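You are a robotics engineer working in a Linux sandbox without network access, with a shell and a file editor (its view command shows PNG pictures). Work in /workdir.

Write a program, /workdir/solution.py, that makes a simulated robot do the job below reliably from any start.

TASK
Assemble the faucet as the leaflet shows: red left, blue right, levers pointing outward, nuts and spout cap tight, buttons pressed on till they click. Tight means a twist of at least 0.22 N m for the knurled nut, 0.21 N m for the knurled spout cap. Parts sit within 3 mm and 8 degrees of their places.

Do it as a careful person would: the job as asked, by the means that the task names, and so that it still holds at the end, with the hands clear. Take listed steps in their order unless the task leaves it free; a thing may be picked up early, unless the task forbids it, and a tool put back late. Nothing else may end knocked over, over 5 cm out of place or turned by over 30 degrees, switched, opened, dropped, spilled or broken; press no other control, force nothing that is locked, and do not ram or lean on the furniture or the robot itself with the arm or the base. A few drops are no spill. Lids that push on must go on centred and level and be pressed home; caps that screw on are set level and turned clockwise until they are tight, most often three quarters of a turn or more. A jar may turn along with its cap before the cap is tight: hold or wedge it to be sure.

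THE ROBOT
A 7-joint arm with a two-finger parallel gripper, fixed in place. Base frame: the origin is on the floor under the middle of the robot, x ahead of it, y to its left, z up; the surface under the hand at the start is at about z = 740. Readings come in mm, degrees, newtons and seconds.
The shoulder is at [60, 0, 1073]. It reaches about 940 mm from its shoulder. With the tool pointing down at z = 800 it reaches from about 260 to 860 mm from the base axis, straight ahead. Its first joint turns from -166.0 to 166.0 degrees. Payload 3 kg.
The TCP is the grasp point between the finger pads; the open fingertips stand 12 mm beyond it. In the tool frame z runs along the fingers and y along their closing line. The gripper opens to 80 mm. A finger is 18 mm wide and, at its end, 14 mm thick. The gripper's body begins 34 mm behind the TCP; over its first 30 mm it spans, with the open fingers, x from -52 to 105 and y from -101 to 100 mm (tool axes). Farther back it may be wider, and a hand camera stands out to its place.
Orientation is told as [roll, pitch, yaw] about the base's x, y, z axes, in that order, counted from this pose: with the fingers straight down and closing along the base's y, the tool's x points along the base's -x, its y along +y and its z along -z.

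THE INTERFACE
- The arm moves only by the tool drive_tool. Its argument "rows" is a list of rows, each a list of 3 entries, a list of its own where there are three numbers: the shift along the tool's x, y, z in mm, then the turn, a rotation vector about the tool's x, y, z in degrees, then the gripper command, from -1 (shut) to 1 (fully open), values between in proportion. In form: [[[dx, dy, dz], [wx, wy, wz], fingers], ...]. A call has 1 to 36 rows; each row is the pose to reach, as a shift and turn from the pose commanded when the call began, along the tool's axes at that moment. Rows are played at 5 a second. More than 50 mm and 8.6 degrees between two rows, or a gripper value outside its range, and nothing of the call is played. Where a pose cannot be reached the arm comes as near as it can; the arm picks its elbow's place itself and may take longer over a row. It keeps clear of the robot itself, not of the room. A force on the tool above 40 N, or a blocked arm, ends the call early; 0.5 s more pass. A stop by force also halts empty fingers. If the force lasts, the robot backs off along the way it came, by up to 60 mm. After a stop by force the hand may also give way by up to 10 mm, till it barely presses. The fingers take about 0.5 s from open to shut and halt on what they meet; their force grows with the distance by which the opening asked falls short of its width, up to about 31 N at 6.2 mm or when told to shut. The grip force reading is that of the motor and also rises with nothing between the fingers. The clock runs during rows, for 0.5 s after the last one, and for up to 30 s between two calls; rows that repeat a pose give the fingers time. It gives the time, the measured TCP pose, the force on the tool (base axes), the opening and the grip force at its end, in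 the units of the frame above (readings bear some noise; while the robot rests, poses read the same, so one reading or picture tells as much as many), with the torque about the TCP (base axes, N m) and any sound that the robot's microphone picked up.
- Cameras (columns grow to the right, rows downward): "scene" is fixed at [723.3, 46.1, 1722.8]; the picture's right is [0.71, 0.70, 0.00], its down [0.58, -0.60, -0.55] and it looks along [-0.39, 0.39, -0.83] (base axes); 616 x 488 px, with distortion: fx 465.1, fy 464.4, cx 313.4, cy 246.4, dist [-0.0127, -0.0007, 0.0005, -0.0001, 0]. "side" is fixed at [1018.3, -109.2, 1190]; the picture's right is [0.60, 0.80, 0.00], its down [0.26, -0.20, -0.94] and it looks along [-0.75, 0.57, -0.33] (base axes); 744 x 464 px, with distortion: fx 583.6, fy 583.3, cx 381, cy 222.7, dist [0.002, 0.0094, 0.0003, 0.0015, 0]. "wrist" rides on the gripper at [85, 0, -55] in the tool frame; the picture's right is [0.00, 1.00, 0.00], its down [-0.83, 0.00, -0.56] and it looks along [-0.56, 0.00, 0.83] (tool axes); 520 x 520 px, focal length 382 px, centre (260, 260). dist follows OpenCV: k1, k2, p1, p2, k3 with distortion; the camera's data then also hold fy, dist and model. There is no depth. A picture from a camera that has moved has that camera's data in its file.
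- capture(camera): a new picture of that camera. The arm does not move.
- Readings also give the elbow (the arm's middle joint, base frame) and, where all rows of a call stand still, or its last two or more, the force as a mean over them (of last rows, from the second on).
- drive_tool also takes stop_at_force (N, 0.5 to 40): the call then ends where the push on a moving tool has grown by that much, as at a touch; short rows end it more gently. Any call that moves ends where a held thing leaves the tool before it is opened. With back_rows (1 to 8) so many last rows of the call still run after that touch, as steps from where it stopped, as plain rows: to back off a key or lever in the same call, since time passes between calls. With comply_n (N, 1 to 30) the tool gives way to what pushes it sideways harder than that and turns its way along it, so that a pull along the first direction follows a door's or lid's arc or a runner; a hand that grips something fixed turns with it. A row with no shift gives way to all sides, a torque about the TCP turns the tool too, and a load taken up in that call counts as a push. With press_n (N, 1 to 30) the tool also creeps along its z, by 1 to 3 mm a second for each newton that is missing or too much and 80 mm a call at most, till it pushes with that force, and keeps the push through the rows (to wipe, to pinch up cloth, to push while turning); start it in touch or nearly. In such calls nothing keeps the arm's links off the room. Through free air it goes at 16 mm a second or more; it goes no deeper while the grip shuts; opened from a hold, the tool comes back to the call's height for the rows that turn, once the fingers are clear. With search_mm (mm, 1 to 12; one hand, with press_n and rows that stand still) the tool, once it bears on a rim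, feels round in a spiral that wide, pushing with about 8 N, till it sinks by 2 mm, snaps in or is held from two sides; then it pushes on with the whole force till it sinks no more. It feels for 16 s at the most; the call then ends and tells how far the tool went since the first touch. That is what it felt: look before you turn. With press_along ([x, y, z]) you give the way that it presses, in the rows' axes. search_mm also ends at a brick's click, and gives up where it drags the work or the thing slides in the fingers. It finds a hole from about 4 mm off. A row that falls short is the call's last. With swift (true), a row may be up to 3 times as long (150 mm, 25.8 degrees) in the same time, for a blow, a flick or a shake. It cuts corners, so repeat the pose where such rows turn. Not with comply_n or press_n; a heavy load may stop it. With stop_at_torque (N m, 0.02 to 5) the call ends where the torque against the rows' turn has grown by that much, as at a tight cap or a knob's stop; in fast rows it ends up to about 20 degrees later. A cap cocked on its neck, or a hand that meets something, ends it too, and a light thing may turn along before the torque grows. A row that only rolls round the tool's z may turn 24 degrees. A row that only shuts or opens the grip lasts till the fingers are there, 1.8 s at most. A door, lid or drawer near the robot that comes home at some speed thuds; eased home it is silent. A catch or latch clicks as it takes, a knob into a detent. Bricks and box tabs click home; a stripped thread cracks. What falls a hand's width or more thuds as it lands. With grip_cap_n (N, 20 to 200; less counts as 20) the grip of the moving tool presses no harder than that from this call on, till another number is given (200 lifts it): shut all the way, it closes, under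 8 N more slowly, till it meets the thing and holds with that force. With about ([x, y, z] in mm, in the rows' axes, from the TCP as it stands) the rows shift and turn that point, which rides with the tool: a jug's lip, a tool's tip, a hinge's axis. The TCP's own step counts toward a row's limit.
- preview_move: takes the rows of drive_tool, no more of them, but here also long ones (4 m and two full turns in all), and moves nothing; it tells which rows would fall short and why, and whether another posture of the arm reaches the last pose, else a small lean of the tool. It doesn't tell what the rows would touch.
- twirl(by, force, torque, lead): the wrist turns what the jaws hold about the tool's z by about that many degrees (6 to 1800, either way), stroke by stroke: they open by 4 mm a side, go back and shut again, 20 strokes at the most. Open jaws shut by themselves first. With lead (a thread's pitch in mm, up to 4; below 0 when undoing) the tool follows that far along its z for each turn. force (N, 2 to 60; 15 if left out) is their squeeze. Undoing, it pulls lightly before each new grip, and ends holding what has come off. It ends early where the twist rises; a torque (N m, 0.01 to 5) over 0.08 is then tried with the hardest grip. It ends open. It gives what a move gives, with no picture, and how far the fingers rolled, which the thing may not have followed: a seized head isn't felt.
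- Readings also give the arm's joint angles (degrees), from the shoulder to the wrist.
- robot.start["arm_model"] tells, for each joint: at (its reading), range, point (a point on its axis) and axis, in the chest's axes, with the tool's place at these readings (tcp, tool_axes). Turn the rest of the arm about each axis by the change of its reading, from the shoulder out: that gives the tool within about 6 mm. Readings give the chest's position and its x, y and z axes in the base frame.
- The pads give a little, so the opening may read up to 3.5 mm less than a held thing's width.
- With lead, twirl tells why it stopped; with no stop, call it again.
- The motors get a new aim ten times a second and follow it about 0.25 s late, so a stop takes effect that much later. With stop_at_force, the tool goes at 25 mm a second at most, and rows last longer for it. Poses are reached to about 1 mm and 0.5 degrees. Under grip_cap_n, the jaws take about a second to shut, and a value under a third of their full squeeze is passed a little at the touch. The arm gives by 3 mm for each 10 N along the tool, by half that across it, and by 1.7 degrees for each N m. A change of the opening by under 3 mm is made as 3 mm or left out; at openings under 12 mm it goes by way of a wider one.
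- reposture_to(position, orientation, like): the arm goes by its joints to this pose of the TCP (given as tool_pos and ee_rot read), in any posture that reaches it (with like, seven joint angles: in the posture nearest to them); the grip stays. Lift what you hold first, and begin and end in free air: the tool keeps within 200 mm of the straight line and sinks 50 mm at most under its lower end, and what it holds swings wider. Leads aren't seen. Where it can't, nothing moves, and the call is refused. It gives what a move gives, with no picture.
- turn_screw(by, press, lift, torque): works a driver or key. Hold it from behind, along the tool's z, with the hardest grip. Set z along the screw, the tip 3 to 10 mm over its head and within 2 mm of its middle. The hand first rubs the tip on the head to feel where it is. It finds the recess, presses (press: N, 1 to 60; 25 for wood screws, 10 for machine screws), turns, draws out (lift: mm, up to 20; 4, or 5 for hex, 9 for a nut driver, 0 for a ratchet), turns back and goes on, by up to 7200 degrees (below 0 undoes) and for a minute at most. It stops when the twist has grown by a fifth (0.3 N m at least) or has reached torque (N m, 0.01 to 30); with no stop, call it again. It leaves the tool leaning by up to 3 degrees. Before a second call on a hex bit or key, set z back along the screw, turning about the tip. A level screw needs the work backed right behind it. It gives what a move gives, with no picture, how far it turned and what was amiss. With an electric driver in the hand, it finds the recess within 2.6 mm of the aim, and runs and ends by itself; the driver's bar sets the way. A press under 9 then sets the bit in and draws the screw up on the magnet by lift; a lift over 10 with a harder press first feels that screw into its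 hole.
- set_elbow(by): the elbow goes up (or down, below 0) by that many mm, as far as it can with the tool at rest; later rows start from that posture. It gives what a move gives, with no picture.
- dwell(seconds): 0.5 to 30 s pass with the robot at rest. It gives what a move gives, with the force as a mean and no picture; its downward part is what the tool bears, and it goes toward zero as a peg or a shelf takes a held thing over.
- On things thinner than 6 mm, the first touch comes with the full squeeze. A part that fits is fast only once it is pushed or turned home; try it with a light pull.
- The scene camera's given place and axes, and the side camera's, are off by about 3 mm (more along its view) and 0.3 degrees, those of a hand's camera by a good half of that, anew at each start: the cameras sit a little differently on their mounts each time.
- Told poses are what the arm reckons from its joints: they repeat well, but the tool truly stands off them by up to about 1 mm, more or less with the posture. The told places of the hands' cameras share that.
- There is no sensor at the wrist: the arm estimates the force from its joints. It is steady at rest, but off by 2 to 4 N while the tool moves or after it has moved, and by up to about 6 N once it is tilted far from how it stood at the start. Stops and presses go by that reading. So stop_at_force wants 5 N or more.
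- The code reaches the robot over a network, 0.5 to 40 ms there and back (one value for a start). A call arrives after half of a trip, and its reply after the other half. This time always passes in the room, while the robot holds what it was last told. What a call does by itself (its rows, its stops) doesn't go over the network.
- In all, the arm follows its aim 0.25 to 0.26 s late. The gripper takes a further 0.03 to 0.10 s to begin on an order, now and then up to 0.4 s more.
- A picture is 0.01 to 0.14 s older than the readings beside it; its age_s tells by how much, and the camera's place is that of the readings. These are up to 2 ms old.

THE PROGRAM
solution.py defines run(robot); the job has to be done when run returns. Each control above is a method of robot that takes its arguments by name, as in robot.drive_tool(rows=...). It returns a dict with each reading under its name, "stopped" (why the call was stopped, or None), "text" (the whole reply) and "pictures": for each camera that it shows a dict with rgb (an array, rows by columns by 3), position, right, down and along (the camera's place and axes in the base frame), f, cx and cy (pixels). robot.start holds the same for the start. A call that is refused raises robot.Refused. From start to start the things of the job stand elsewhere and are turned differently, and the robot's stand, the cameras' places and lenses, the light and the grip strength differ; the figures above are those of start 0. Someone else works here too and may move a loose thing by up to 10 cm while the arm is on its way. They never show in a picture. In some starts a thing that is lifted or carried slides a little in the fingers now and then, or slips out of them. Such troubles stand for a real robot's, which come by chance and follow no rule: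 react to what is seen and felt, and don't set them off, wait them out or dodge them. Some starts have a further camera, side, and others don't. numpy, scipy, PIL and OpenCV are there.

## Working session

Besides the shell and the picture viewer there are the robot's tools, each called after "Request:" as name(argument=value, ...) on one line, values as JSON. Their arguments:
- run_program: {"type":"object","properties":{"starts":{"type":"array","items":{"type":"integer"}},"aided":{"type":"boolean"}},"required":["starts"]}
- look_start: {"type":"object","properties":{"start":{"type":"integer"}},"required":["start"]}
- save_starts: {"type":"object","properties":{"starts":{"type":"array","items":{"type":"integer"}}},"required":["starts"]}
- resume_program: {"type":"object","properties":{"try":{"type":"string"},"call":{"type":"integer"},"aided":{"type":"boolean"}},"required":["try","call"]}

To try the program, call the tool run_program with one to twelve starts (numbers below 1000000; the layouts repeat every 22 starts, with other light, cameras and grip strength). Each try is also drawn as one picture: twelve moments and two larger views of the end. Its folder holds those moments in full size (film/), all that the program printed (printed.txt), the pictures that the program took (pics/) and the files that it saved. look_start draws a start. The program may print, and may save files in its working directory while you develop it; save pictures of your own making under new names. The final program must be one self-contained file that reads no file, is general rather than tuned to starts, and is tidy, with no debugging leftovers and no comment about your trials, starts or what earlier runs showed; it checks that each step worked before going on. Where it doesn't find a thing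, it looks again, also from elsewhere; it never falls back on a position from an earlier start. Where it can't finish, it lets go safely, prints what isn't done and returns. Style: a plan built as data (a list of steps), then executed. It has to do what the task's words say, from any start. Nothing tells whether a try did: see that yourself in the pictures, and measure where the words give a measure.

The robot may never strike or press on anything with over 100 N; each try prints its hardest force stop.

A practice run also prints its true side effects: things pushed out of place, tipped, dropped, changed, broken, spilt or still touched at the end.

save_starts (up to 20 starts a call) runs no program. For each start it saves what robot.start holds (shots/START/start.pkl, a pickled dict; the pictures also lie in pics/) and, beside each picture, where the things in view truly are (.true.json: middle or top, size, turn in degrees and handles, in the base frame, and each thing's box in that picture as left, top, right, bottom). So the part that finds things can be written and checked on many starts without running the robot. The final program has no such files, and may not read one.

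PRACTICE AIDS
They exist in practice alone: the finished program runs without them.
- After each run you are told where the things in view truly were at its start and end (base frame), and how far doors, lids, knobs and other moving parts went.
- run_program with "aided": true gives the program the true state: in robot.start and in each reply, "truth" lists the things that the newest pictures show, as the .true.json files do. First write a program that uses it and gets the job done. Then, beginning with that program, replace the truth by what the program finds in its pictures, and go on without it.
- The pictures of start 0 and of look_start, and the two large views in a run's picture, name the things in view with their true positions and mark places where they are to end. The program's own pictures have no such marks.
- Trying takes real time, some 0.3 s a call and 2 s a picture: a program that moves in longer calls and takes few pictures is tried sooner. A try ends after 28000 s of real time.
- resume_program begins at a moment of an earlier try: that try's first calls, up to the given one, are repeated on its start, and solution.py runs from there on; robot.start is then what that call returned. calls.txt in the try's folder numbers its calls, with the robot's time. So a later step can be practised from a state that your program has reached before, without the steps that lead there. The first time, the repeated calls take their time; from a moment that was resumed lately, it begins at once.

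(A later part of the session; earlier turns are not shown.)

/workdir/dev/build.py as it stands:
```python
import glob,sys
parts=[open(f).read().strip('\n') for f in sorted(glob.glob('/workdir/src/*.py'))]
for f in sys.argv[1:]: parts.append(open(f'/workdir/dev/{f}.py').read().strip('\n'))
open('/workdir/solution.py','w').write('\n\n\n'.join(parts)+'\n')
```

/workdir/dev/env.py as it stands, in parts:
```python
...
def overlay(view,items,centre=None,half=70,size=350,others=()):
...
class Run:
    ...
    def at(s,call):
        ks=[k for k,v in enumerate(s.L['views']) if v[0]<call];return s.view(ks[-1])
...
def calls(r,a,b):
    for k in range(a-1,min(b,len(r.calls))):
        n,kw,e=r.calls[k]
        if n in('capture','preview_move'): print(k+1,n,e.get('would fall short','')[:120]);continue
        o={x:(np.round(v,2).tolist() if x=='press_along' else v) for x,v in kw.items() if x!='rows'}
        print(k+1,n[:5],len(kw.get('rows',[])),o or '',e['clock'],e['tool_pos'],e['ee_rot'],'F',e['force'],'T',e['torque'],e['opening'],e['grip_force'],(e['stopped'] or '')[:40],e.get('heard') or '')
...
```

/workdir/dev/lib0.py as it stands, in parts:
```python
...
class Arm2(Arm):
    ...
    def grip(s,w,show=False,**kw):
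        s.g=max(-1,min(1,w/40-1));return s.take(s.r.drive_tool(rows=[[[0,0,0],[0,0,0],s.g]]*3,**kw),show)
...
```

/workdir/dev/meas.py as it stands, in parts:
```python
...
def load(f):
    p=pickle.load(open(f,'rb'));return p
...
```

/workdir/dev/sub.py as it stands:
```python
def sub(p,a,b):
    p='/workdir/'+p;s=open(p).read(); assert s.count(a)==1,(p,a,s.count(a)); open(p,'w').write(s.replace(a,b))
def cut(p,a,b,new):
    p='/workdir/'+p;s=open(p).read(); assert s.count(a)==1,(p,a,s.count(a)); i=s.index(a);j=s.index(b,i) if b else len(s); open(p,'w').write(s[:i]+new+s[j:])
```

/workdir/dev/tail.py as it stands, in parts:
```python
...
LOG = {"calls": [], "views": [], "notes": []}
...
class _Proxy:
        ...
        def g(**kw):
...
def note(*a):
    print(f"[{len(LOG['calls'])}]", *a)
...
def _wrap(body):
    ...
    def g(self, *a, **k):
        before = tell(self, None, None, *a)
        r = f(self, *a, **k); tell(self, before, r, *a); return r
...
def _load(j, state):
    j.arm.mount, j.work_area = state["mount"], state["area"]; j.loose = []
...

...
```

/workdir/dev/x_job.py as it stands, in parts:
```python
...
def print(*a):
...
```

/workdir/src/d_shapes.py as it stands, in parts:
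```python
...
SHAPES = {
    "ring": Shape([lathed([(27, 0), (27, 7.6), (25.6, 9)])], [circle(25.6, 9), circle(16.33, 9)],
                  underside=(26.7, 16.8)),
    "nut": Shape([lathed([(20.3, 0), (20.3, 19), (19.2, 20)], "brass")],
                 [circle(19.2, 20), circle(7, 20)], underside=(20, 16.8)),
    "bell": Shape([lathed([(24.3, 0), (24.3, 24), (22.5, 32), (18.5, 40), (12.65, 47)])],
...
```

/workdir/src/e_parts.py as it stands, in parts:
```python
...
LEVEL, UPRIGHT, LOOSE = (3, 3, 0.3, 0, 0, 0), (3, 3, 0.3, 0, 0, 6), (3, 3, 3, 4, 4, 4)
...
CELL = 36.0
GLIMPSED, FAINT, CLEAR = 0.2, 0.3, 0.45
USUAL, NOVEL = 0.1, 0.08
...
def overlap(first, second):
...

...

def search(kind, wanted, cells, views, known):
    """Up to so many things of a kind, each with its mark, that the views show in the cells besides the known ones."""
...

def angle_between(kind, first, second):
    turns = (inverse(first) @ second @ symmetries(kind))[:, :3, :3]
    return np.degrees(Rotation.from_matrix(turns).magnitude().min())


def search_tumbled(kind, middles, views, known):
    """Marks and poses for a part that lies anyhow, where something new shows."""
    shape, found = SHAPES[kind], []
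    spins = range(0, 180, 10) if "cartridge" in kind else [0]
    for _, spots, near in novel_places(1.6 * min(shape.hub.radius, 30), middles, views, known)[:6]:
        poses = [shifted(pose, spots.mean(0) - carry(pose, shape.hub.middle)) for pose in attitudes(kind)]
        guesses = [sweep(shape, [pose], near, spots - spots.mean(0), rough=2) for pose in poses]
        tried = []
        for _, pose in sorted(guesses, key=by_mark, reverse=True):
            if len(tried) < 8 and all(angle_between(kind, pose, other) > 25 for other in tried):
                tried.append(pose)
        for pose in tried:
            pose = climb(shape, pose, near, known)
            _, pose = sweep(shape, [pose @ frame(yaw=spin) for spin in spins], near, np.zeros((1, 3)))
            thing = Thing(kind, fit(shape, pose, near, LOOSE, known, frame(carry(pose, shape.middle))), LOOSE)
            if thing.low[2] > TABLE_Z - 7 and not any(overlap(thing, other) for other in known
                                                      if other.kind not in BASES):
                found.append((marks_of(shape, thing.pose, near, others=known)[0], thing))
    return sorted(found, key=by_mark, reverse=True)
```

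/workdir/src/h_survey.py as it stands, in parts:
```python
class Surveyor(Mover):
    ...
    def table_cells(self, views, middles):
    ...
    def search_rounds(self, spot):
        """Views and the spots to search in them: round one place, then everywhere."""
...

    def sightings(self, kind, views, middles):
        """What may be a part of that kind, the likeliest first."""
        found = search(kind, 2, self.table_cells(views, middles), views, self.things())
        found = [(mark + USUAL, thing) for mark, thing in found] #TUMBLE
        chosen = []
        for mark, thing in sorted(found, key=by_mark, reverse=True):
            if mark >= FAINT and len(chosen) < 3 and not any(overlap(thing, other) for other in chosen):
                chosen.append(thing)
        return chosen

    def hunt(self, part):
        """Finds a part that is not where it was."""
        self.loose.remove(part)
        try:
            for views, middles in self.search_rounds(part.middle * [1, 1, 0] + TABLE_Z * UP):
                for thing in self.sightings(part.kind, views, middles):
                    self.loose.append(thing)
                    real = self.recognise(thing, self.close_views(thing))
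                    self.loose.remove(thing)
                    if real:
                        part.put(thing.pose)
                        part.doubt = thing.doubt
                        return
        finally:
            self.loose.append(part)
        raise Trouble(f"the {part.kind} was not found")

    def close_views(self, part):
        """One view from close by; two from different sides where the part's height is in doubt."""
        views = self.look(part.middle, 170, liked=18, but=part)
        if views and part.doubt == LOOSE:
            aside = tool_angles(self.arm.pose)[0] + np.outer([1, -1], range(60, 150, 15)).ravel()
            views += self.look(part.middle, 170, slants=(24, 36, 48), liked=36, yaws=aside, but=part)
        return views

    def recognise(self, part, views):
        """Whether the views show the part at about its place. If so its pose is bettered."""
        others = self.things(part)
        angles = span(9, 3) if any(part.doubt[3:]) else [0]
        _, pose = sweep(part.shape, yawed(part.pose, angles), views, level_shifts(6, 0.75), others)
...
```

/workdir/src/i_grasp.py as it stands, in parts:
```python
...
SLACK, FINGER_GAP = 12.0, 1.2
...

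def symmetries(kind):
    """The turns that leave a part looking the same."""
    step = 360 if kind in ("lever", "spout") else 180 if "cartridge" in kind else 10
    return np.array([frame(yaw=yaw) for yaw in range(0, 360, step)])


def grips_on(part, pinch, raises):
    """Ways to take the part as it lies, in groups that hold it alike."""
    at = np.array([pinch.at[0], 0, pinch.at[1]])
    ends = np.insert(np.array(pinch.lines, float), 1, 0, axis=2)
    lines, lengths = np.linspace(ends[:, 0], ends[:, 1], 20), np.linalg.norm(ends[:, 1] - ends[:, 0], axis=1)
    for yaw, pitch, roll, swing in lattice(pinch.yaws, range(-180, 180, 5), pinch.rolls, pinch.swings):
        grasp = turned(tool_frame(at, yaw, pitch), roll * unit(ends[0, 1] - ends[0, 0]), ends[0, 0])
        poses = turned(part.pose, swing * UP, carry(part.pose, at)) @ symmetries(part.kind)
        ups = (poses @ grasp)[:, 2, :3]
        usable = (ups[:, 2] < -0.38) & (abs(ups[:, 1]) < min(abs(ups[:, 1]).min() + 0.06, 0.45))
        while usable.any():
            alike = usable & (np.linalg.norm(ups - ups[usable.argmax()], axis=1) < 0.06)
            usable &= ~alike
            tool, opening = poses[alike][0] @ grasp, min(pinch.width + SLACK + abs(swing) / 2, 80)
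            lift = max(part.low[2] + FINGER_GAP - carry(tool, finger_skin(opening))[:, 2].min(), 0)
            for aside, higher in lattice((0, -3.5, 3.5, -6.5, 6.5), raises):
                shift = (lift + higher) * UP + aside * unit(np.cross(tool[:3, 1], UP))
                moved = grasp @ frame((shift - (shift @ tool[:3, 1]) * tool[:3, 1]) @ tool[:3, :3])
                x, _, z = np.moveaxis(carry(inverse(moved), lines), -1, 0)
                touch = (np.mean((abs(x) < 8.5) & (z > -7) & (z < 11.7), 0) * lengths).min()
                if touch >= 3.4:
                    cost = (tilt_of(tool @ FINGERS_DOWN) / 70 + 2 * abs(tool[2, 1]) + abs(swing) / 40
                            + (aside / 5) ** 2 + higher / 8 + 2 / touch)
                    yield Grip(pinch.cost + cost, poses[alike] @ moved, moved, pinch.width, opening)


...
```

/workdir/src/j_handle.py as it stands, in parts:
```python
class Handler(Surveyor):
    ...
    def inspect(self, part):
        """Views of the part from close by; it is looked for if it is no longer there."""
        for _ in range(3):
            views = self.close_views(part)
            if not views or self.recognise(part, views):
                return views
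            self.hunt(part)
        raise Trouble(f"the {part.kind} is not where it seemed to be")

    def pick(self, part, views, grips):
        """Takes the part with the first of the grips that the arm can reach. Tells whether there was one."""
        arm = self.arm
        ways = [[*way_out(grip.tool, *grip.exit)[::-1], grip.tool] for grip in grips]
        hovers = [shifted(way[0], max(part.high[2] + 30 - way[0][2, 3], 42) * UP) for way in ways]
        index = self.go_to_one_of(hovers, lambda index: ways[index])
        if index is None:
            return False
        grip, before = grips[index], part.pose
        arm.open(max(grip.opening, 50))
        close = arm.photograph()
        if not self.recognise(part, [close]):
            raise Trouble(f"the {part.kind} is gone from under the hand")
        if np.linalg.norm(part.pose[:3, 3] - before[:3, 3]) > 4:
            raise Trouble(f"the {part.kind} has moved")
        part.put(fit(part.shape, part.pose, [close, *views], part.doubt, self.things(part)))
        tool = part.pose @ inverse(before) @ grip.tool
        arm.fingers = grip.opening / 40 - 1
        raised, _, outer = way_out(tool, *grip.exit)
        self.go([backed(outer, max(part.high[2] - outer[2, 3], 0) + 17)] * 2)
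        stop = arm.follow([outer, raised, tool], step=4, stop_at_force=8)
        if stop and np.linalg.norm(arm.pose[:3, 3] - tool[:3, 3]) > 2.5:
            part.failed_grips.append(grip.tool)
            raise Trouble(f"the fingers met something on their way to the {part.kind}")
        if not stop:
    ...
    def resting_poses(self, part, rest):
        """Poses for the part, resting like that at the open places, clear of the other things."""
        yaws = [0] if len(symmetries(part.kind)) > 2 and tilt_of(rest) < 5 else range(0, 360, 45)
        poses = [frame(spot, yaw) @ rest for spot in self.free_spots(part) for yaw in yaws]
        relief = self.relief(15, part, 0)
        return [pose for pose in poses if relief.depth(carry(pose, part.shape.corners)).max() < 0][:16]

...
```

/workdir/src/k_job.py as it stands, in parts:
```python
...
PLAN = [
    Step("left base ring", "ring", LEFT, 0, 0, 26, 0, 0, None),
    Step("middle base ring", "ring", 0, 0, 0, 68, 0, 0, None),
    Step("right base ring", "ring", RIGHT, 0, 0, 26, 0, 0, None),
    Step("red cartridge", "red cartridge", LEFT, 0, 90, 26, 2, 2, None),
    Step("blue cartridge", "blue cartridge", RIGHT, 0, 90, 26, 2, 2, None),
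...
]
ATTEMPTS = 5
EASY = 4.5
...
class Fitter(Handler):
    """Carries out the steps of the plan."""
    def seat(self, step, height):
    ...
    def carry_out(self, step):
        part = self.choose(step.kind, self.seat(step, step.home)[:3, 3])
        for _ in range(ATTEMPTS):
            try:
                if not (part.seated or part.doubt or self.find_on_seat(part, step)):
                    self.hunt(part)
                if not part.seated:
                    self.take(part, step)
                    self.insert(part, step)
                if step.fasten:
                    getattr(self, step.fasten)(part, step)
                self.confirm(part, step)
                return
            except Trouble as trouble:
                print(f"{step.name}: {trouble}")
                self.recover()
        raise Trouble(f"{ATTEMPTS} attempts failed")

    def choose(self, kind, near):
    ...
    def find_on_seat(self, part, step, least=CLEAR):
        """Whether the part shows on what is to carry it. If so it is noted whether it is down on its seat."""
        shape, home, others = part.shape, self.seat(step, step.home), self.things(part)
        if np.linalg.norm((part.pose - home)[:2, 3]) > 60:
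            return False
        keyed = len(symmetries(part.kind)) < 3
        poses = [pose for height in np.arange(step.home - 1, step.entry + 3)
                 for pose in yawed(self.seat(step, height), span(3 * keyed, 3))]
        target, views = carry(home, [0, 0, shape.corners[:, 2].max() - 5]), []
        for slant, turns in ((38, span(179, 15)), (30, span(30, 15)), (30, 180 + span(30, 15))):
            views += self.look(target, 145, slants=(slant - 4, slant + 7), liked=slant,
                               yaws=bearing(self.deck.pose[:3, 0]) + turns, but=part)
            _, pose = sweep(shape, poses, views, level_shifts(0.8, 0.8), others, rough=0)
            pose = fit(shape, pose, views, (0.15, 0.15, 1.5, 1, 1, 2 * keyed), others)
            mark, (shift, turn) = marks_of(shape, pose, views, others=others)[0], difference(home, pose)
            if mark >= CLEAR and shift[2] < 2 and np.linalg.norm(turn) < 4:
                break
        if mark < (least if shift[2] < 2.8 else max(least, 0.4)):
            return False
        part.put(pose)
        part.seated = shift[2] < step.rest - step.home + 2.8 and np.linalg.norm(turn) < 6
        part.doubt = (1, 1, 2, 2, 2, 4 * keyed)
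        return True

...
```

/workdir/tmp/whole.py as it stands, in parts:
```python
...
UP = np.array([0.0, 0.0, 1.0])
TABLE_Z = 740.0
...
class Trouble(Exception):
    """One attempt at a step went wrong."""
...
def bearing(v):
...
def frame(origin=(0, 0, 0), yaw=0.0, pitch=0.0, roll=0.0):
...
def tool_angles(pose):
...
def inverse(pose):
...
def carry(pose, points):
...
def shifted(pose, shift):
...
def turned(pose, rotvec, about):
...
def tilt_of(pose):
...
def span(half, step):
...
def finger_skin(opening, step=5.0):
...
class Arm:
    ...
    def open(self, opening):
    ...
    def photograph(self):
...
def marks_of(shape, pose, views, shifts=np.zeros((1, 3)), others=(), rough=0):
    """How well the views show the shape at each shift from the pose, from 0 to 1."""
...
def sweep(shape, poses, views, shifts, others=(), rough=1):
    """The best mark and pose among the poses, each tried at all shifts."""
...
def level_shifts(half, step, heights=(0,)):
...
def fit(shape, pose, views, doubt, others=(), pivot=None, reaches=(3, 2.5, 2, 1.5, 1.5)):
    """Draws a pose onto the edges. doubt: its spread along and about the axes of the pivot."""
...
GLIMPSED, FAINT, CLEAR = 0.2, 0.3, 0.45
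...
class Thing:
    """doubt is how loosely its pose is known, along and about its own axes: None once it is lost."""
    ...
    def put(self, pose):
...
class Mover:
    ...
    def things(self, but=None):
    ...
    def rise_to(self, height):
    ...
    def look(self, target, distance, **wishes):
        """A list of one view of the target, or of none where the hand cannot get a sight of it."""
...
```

```bash
cd /workdir/dev; export OMP_NUM_THREADS=1; cat > q.py <<'E'
from sub import *
cut('src/e_parts.py','            thing = Thing(kind, fit(shape, pose, near, LOOSE, known, frame(','            if thing.low[2]','''            thing = levelled(Thing(kind, fit(shape, pose, near, LOOSE, known, frame(carry(pose, shape.middle))), LOOSE))
''')
sub('src/e_parts.py','def search_tumbled(','''def levelled(part):
    """A part with a flat foot that seems to stand nearly upright does stand upright."""
    if tilt_of(part.pose) < 8 and part.kind != "spout":
        part.put(frame(part.pose[:3, 3], bearing(part.pose[:3, 0])))
        part.doubt = (3, 3, 1.5, 0, 0, 6 * keyed(part.kind))
    return part


def search_tumbled(''')
sub('src/e_parts.py','def angle_between(','''def symmetries(kind):
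    """The turns that leave a part looking the same."""
    step = 360 if kind in ("lever", "spout") else 180 if "cartridge" in kind else 10
    return np.array([frame(yaw=yaw) for yaw in range(0, 360, step)])


def keyed(kind):
    return len(symmetries(kind)) < 3


def angle_between(''')
cut('src/i_grasp.py','def symmetries(kind):','def grips_on(','')
sub('src/i_grasp.py','lift = max(part.low[2] + FINGER_GAP - carry(tool, finger_skin(opening))[:, 2].min(), 0)','lift = max(floor - carry(tool, finger_skin(opening))[:, 2].min(), 0)')
sub('src/i_grasp.py','    at = np.array([pinch.at[0], 0, pinch.at[1]])\n','    at, floor = np.array([pinch.at[0], 0, pinch.at[1]]), max(part.low[2], TABLE_Z) + FINGER_GAP\n')
sub('src/j_handle.py','yaws = [0] if len(symmetries(part.kind)) > 2 and tilt_of(rest) < 5 else range(0, 360, 45)','yaws = range(0, 360, 45) if keyed(part.kind) or tilt_of(rest) > 5 else [0]')
sub('src/k_job.py','''        keyed = len(symmetries(part.kind)) < 3
''','''        turning = keyed(part.kind)
''')
s=open('/workdir/src/k_job.py').read().replace('* keyed,','* turning,').replace('* keyed)','* turning)');open('/workdir/src/k_job.py','w').write(s)
cut('src/h_survey.py','    def sightings(self','    def close_views(self','''    def sightings(self, kind, views, middles):
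        """Places that may hold a part of that kind, the likeliest first, each as the ways in which it may lie."""
        known, coarse = self.things(), np.array([3 * CELL, 3 * CELL, 1])
        found = [(mark + USUAL, thing) for mark, thing in search(kind, 2, self.table_cells(views, middles), views, known)]
        found += search_tumbled(kind, np.unique((middles / coarse).round(), axis=0) * coarse, views, known)
        places = []
        for thing in [thing for mark, thing in sorted(found, key=by_mark, reverse=True) if mark >= FAINT]:
            same = [ways for ways in places if overlap(thing, ways[0])]
            if not same:
                places.append([thing])
            elif all(angle_between(kind, thing.pose, other.pose) > 15 for other in same[0]):
                same[0].append(thing)
        return places[:3]

    def likeliest(self, ways):
        """The one of these ways for a part to lie that close views bear out, or None."""
        self.loose.append(ways[0])
        try:
            views = self.close_views(ways[0], len(ways) > 1)
        finally:
            self.loose.remove(ways[0])
        marks = [self.recognise(thing, views) for thing in ways]
        marks = [mark and mark + USUAL / 2 * (tilt_of(thing.pose) < 25) for mark, thing in zip(marks, ways)]
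        return ways[np.argmax(marks)] if any(marks) else None

    def hunt(self, part):
        """Finds a part that is not where it was."""
        self.loose.remove(part)
        try:
            for views, middles in self.search_rounds(part.middle * [1, 1, 0] + TABLE_Z * UP):
                for thing in filter(None, map(self.likeliest, self.sightings(part.kind, views, middles))):
                    part.put(thing.pose)
                    part.doubt, part.failed_grips = thing.doubt, []
                    return
        finally:
            self.loose.append(part)
        raise Trouble(f"the {part.kind} was not found")

''')
cut('src/h_survey.py','    def close_views(self',None,'''    def close_views(self, part, doubtful=False):
        """One view from close by; two from different sides where the part's height or attitude is in doubt."""
        views = self.look(part.middle, 170, liked=18, but=part)
        if views and (doubtful or part.doubt[2] > 1):
            aside = tool_angles(self.arm.pose)[0] + np.outer([1, -1], range(60, 150, 15)).ravel()
            views += self.look(part.middle, 170, slants=(24, 36, 48), liked=36, yaws=aside, but=part)
        return views

    def recognise(self, part, views):
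        """How well the views show the part at about its place, or 0. If they do, its pose is bettered."""
        others = self.things(part)
        angles = span(9, 3) if any(part.doubt[3:]) else [0]
        poses = [turned(part.pose, angle * UP, part.middle) for angle in angles]
        _, pose = sweep(part.shape, poses, views, level_shifts(6, 0.75), others)
        pose = fit(part.shape, pose, views, part.doubt, others, reaches=(6, 4, 3, 2, 1.5, 1.5))
        mark = marks_of(part.shape, pose, views, others=others)[0]
        if mark < FAINT:
            return 0.0
        part.put(pose)
        return mark
''')
sub('src/j_handle.py','''        for _ in range(3):
            views = self.close_views(part)
            if not views or self.recognise(part, views):
                return views
            self.hunt(part)
''','''        for _ in range(3):
            if part.doubt:
                views = self.close_views(part)
                if not views or self.recognise(part, views):
                    return views
            self.hunt(part)
''')
sub('src/k_job.py','''                if not (part.seated or part.doubt or self.find_on_seat(part, step)):
                    self.hunt(part)
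''','''                if not (part.seated or part.doubt):
                    self.find_on_seat(part, step)
''')
E
python3 q.py; grep -n "yawed" ../src/*.py | cut -c1-140
cat > x_resume.py <<'E'
def body(robot):
    name, call, lost = open('/workdir/tmp/resume.txt').read().split()[:3]
    old = _pickle.load(open(f'/workdir/runs/{name}/log.pkl', 'rb'))
    robot.start.setdefault('arm_model', old['start']['arm_model'])
    key = max(k for k in old['states'] if k <= int(call)); first, state = old['states'][key]; del old
    j = Fitter(robot); _load(j, state); LOG['state'] = state
    steps = PLAN[[s.name for s in PLAN].index(first):]
    j.rise_to(j.arm.pose[2, 3] + 60)
    if lost != '-':
        part = j.choose(steps[0].kind, j.seat(steps[0], 0)[:3, 3]); part.doubt = None
        part.put(shifted(part.pose, (j.arm.pose[:3, 3] - part.middle) * [1, 1, 0]))
    for step in steps:
        j.carry_out(step); note(step.name)
run = _wrap(body)
E
cat > q.py <<'E'
from env import *
r=Run('018_start17');calls(r,726,742)
E
python3 q.py
```

```text
../src/e_match.py:49:def yawed(pose, angles):
../src/f_room.py:71:    _, pose = sweep(LEAFLET, yawed(deck @ frame((0, 220, -DECK_HEIGHT)), span(24, 2)), views, shifts)
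../src/h_survey.py:21:        mark, pose = sweep(DECK, yawed(guess, span(4, 1)), views, level_shifts(30, 1.5))
../src/k_job.py:146:                 for pose in yawed(self.seat(step, height), span(3 * turning, 3))]
726 drive 2  1113.0 [617.0, -533.8, 822.1] [-0.4, 3.1, 2.4] F [-1.3, 1.2, -1.8] T [-0.13, -0.21, 0.03] 49.6 0.1  
727 drive 12 {'stop_at_force': 8} 1115.9 [617.0, -533.8, 784.3] [-0.4, 3.1, 2.4] F [-1.6, 0.5, -1.1] T [-0.17, -0.13, -0.12] 49.6 0.0  
728 drive 3  1117.2 [616.8, -533.8, 784.6] [0.1, 3.2, 2.4] F [-2.0, 1.3, 0.8] T [-0.26, -0.23, -0.07] 37.4 23.8  
729 drive 4  1118.5 [616.1, -533.8, 808.2] [0.2, 3.2, 2.4] F [-1.7, 1.3, -2.2] T [-0.27, -0.16, -0.01] 37.4 24.0  
730 drive 1  1119.4 [616.6, -533.6, 835.2] [0.1, 3.2, 2.4] F [-2.2, -0.6, -1.9] T [0.03, -0.21, -0.01] 37.6 23.6  
731 preview_move 
732 drive 20  1121.3 [608.6, -438.2, 888.3] [-0.2, 3.7, 1.8] F [-0.2, -0.6, -1.4] T [0.03, 0.08, -0.09] 0.0 18.9 stopped in row 7: the held thing left th 
733 drive 3  1122.6 [608.6, -438.4, 888.4] [-0.2, 3.7, 1.8] F [-0.7, -2.2, -1.4] T [0.2, 0.02, -0.12] 49.6 0.1  
734 drive 2  1123.5 [608.3, -438.1, 928.2] [-0.2, 3.7, 1.8] F [-2.0, 0.0, -1.1] T [-0.26, -0.15, -0.04] 49.6 0.0  
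735 preview_move 
736 drive 22  1128.7 [476.3, 160.0, 1027.4] [-0.2, 27.3, 69.4] F [-1.6, 0.3, -0.2] T [-0.14, -0.16, 0.14] 49.6 0.0  
737 drive 8  1130.8 [436.2, 339.5, 1046.2] [-0.1, 34.1, 89.9] F [-1.4, 1.3, -1.5] T [-0.28, -0.13, 0.18] 49.6 0.0  
738 drive 3  1132.1 [436.2, 339.5, 1046.2] [-0.1, 34.1, 89.9] F [-1.6, 1.3, -1.6] T [-0.28, -0.14, 0.18] 79.6 0.0  
739 dwell 0 {'seconds': 0.5} 1133.1 [436.2, 339.5, 1046.2] [-0.1, 34.1, 89.9] F [-1.6, 1.1, -1.5] T [-0.28, -0.14, 0.19] 79.6 0.1  
740 capture 
741 preview_move 
742 drive 10  1135.7 [456.5, 154.1, 1045.0] [-0.1, 34.3, 60.1] F [-0.9, 1.1, 0.2] T [-0.17, -0.01, 0.12] 79.6 0.0  
```

```bash
cd /workdir; echo "018_start17 734 lost" > tmp/resume.txt; python3 dev/build.py tail x_resume; python3 -c "import ast;ast.parse(open('solution.py').read())"
```

```text
(no output)
```

Request:
resume_program(try="018_start17", call=734, aided=true)

```text
start 17: the program ran to its end; ended at 1482 s after 132 calls; force stops 0; side effects: none; picture: runs/020_start17/film.png
truly, at the start (base frame, mm): base ring middle [365.0, 45.0, 744.0], turned 79.0 degrees; base ring middle [570.0, 80.0, 744.0], turned 138.0 degrees; base ring middle [366.0, 152.0, 744.0], turned -118.0 degrees; red cartridge middle [699.0, -223.0, 780.0], turned -153.0 degrees; bell cover middle [460.0, 165.0, 763.0], turned 85.0 degrees; lever handle middle [519.0, -109.0, 749.0], turned -99.0 degrees; blue cartridge middle [766.0, -419.0, 780.0], turned 76.0 degrees; bell cover middle [725.0, 42.0, 763.0], turned 15.0 degrees; lever handle middle [736.0, 172.0, 749.0], turned -20.0 degrees; spout middle [581.0, -535.0, 777.0], turned -88.0 degrees; lift rod middle [566.0, -437.0, 790.0], turned -88.0 degrees; knurled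 nut middle [356.0, -27.0, 750.0], turned -92.0 degrees; red button middle [346.0, -341.0, 746.0], turned 31.0 degrees; knurled nut middle [594.0, 236.0, 750.0], turned 6.0 degrees; blue button middle [439.0, -401.0, 746.0], turned 78.0 degrees; knurled spout cap middle [428.0, -583.0, 750.0], turned 63.0 degrees
truly, at the end (base frame, mm): base ring middle [585.0, -150.0, 816.0], turned 40.0 degrees; base ring middle [585.0, -48.0, 816.0], turned -2.0 degrees; base ring middle [585.0, -252.0, 816.0], turned -179.0 degrees; red cartridge middle [585.0, -48.0, 854.0], turned -91.0 degrees; bell cover middle [585.0, -252.0, 844.0], turned 24.0 degrees; lever handle middle [585.0, -25.0, 877.0], turned 90.0 degrees; blue cartridge middle [585.0, -252.0, 854.0], turned -90.0 degrees; bell cover middle [585.0, -48.0, 844.0], turned 25.0 degrees; lever handle middle [584.0, -275.0, 877.0], turned -90.0 degrees; spout middle [683.0, -471.0, 763.0], turned -9.0 degrees; lift rod middle [563.0, -436.0, 790.0], turned -89.0 degrees; knurled nut middle [585.0, -48.0, 838.0], turned -99.0 degrees; red button middle [585.0, -48.0, 893.0], turned 11.0 degrees; knurled nut middle [585.0, -252.0, 838.0], turned -54.0 degrees; blue button middle [585.0, -252.0, 893.0], turned 19.0 degrees; knurled spout cap middle [428.0, -583.0, 750.0], turned 63.0 degrees
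[22]   hunted spout [ 6. 15. 33.] tilt 94.0
[35]   saw spout 0.31 [-4.4 -1.5  2. ]
spout: the spout has moved
[45]   saw spout 0.52 [ 4.5  1.7 -2. ]
   [57] drive: stopped in row 1: the held thing left the tool; the commande heard=None pos=[656.8, -531.7, 830.4] op=0.0
spout: the arm was stopped on its way: stopped in row 1: the held thing left the tool; the commanded pose is now the measured one
[80]   hunted spout [ 13.  -3. -58.] tilt 98.0
[93]   saw spout 0.36 [-9.4 -5.7  1.9]
spout: the spout has moved
[103]   saw spout 0.45 [ 9.1  5.9 -2.3]
[108]   saw spout 0.4 [-2.9 -2.5  2.1]
spout: the spout has moved
   [130] drive: stopped in row 4: the held thing left the tool; the commande heard=None pos=[675.7, -533.9, 864.5] op=0.0
spout: the arm was stopped on its way: stopped in row 4: the held thing left the tool; the commanded pose is now the measured one
Traceback (most recent call last):
  File "solution.py", line 1900, in run
    try: body(_Proxy(robot))
         ~~~~^^^^^^^^^^^^^^^
  File "solution.py", line 1966, in body
    j.carry_out(step); note(step.name)
    ~~~~~~~~~~~^^^^^^
  File "solution.py", line 1661, in carry_out
    raise Trouble(f"{ATTEMPTS} attempts failed")
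<run_path>.Trouble: 5 attempts failed

real 746 cpu 519 calls 132 pics 25
```

View /workdir/runs/020_start17/film.png

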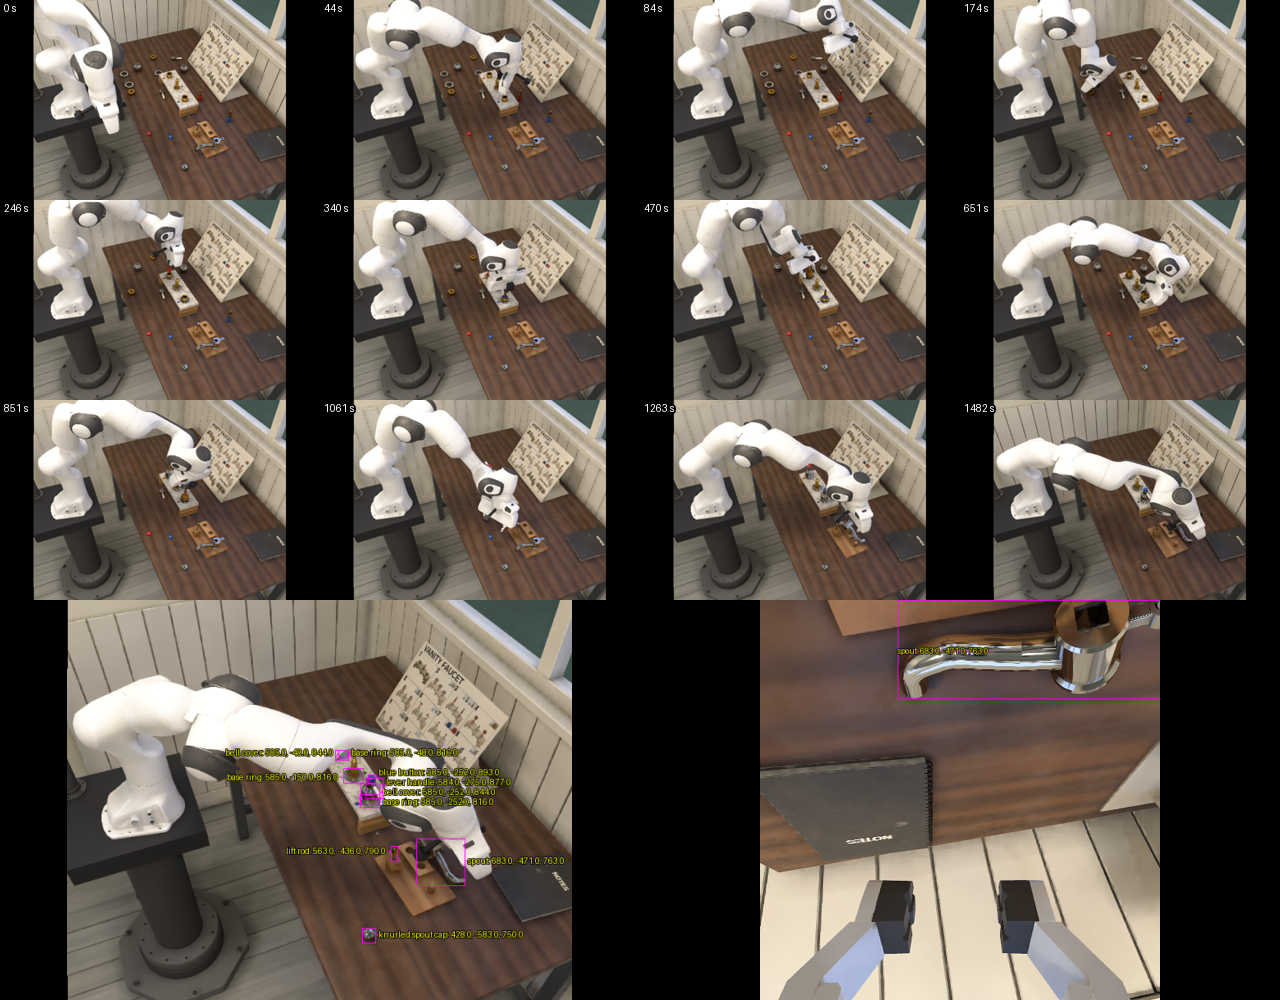

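```bash
cd /workdir/dev; export OMP_NUM_THREADS=1; cat > q.py <<'E'
from env import *
r=Run('020_start17');calls(r,46,58);calls(r,120,131)
ims=[]
for m in r.L['marks']:
    if m[0]=='recognise':
        v=r.at(m[1]); tr=[o for o in v.truth or [] if o['name']=='spout']
        print(m[1],round(m[5],2),carry(m[4],SHAPES['spout'].middle),angles(m[4]),tr and (tr[0]['centre'],tr[0]['tilt'],tr[0]['yaw']))
        if m[1] in(22,35,45,50,93,103,108,123,122,124): ims.append(overlay(v,[(SHAPES['spout'],m[4])],None,260,400))
    if m[0]=='pick': print(m[1],[(round(g[0],1),g[2][:3,3].round().tolist(),tool_angles(g[1]).round().tolist()) for g in m[3][:2]])
ims=ims[-8:]+[np.zeros_like(ims[0])]*8
cv2.imwrite('/workdir/tmp/a.png',np.vstack([np.hstack(ims[:4]),np.hstack(ims[4:8])]))
E
python3 q.py
```

```text
46 preview_move 
47 drive 9  1265.9 [656.0, -531.7, 828.5] [13.0, -29.3, -11.9] F [-1.3, -2.0, 0.2] T [0.1, -0.11, 0.03] 79.6 0.0  
48 drive 3  1267.2 [656.0, -531.7, 828.6] [13.0, -29.3, -11.9] F [-1.2, -2.0, 0.3] T [0.09, -0.1, 0.03] 49.6 0.1  
49 dwell 0 {'seconds': 0.5} 1268.2 [656.0, -531.7, 828.6] [13.0, -29.3, -11.9] F [-1.2, -2.0, 0.4] T [0.09, -0.1, 0.04] 49.6 0.0  
50 capture 
51 drive 2  1269.4 [655.8, -539.3, 815.5] [11.2, -33.6, -11.4] F [-1.2, -0.7, -1.9] T [0.06, -0.2, 0.03] 29.6 0.1  
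52 drive 13 {'stop_at_force': 8} 1272.5 [656.9, -531.8, 773.9] [11.6, -34.0, -11.5] F [-2.0, -1.9, 0.4] T [0.01, -0.14, 0.16] 29.6 0.0  
53 drive 3  1273.8 [656.9, -531.9, 774.0] [11.6, -34.0, -11.6] F [-1.7, -2.1, 0.6] T [-0.01, -0.14, 0.13] 18.8 24.4  
54 drive 4  1275.1 [656.6, -532.0, 798.4] [11.5, -33.9, -11.5] F [-2.6, 0.4, -1.9] T [-0.16, -0.28, -0.14] 18.4 24.1  
55 drive 1  1276.0 [656.7, -531.3, 824.3] [11.5, -34.0, -11.5] F [-0.6, -0.1, -1.0] T [-0.11, -0.21, -0.16] 14.6 4.1  
56 preview_move 
57 drive 22  1276.5 [656.8, -531.7, 830.4] [11.5, -34.0, -11.5] F [-1.1, -0.4, -0.3] T [0.02, -0.16, 0.08] 0.0 18.7 stopped in row 1: the held thing left th 
58 drive 3  1277.8 [656.8, -531.7, 830.4] [11.6, -34.0, -11.5] F [-1.9, 0.2, -0.6] T [-0.01, -0.22, -0.02] 30.0 0.0  
120 drive 9  1469.0 [674.2, -535.3, 829.7] [12.2, -27.5, -7.4] F [-1.0, 0.7, 0.6] T [-0.09, -0.32, -0.12] 79.6 0.0  
121 drive 3  1470.4 [674.3, -535.0, 828.4] [12.2, -27.5, -7.4] F [-1.6, 0.6, 1.7] T [-0.07, -0.24, -0.14] 49.6 0.0  
122 dwell 0 {'seconds': 0.5} 1471.4 [674.3, -535.0, 828.4] [12.2, -27.5, -7.4] F [-1.7, 0.7, 1.6] T [-0.08, -0.25, -0.15] 49.6 0.0  
123 capture 
124 drive 2  1472.6 [675.3, -541.5, 814.0] [11.1, -25.9, -6.1] F [-2.1, -0.2, -0.1] T [-0.05, -0.21, -0.08] 29.6 0.1  
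125 drive 14 {'stop_at_force': 8} 1475.9 [675.7, -534.4, 770.3] [10.6, -25.8, -5.9] F [-2.0, 0.3, 2.5] T [-0.17, -0.2, -0.12] 29.6 0.0  
126 drive 3  1477.2 [675.7, -534.3, 770.2] [10.6, -25.8, -5.9] F [-1.7, 0.7, 2.5] T [-0.21, -0.19, -0.16] 19.4 24.2  
127 drive 4  1478.5 [675.4, -535.2, 794.2] [10.5, -25.7, -5.8] F [-3.4, 0.2, -2.1] T [-0.18, -0.41, -0.05] 19.2 23.4  
128 drive 1  1479.2 [676.1, -534.6, 820.2] [10.9, -25.9, -6.0] F [1.4, -0.7, -2.0] T [-0.02, 0.04, -0.12] 18.6 24.1  
129 preview_move 
130 drive 22  1480.2 [675.7, -533.9, 864.5] [10.9, -25.9, -6.0] F [-1.8, -1.2, 1.4] T [0.05, -0.07, -0.01] 0.0 18.5 stopped in row 4: the held thing left th 
131 drive 3  1481.5 [675.5, -534.1, 864.9] [10.9, -25.9, -6.0] F [-1.8, -1.2, 1.6] T [0.02, -0.09, -0.03] 30.0 0.1  
22 0.5 [ 640.56 -465.98  769.68] [-65.36  10.59  94.52] ([639.0, -466.0, 771.0], 93, -85.0)
30 0.49 [ 640.33 -465.99  769.43] [-65.3   10.75  94.  ] ([639.0, -466.0, 771.0], 93, -85.0)
30 []
30 [(np.float64(5.4), [103.0, 13.0, 42.0], [-12.0, -32.0, 13.0]), (np.float64(5.6), [103.0, 12.0, 42.0], [-10.0, -22.0, 12.0])]
35 0.31 [ 638.99 -468.13  771.3 ] [-61.55  10.34  94.82] ([639.0, -466.0, 771.0], 93, -85.0)
45 0.52 [ 640.44 -465.71  769.21] [-65.43  10.23  95.06] ([639.0, -466.0, 771.0], 93, -85.0)
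45 []
45 [(np.float64(5.4), [103.0, 13.0, 42.0], [-12.0, -29.0, 13.0]), (np.float64(5.8), [103.0, 12.0, 42.0], [-9.0, -20.0, 12.0])]
50 0.41 [ 640.54 -465.18  770.51] [-64.6    7.12  98.91] ([639.0, -466.0, 771.0], 93, -85.0)
80 0.44 [ 656.12 -468.12  767.22] [-62.52   7.9   98.31] ([653.0, -470.0, 770.0], 93, -79.0)
88 0.45 [ 656.26 -467.86  766.75] [-62.51   7.92  97.8 ] ([653.0, -470.0, 770.0], 93, -79.0)
88 []
88 [(np.float64(6.1), [103.0, 12.0, 41.0], [-8.0, -28.0, 12.0])]
93 0.36 [ 653.92 -474.21  767.33] [-53.81   8.56  99.55] ([653.0, -470.0, 770.0], 93, -79.0)
103 0.45 [ 656.14 -467.75  766.88] [-62.08   9.61  94.67] ([653.0, -470.0, 770.0], 93, -79.0)
103 []
103 [(np.float64(6.1), [103.0, 13.0, 42.0], [-8.0, -29.0, 12.0]), (np.float64(7.1), [103.0, 12.0, 42.0], [-6.0, -20.0, 11.0])]
108 0.4 [ 655.01 -470.68  769.42] [-59.76  11.29  91.88] ([653.0, -470.0, 770.0], 93, -79.0)
118 0.52 [ 654.05 -469.53  769.55] [-61.94  10.73  93.08] ([653.0, -470.0, 770.0], 93, -79.0)
118 []
118 [(np.float64(6.1), [103.0, 12.0, 43.0], [-8.0, -27.0, 12.0])]
123 0.42 [ 654.68 -470.36  770.06] [-60.62  11.56  90.44] ([653.0, -470.0, 770.0], 93, -79.0)
```

```bash
cd /workdir/dev; export OMP_NUM_THREADS=1; cat > q.py <<'E'
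from sub import *
cut('src/j_handle.py','        close = arm.photograph()\n','        tool = part.pose @ inverse(before) @ grip.tool','''        self.check_place(part, views)
''')
sub('src/j_handle.py','    def pick(self, part, views, grips):','''    def check_place(self, part, views):
        """Sees from just above whether the part is still where the views showed it, and betters its pose."""
        close, others = [self.arm.photograph()], self.things(part)
        pose = fit(part.shape, part.pose, close + views, part.doubt, others)
        mark = marks_of(part.shape, pose, close, others=others)[0]
        elsewhere = self.recognise(part, close)
        if max(mark, elsewhere) < GLIMPSED + 0.05:
            raise Trouble(f"the {part.kind} is gone from under the hand")
        if elsewhere > mark + 0.15:
            raise Trouble(f"the {part.kind} has moved")
        part.put(pose)

    def pick(self, part, views, grips):''')
sub('src/k_job.py','ATTEMPTS = 5','ATTEMPTS = 8')
E
python3 q.py; cd ..; python3 dev/build.py tail x_job
```

```text
(no output)
```

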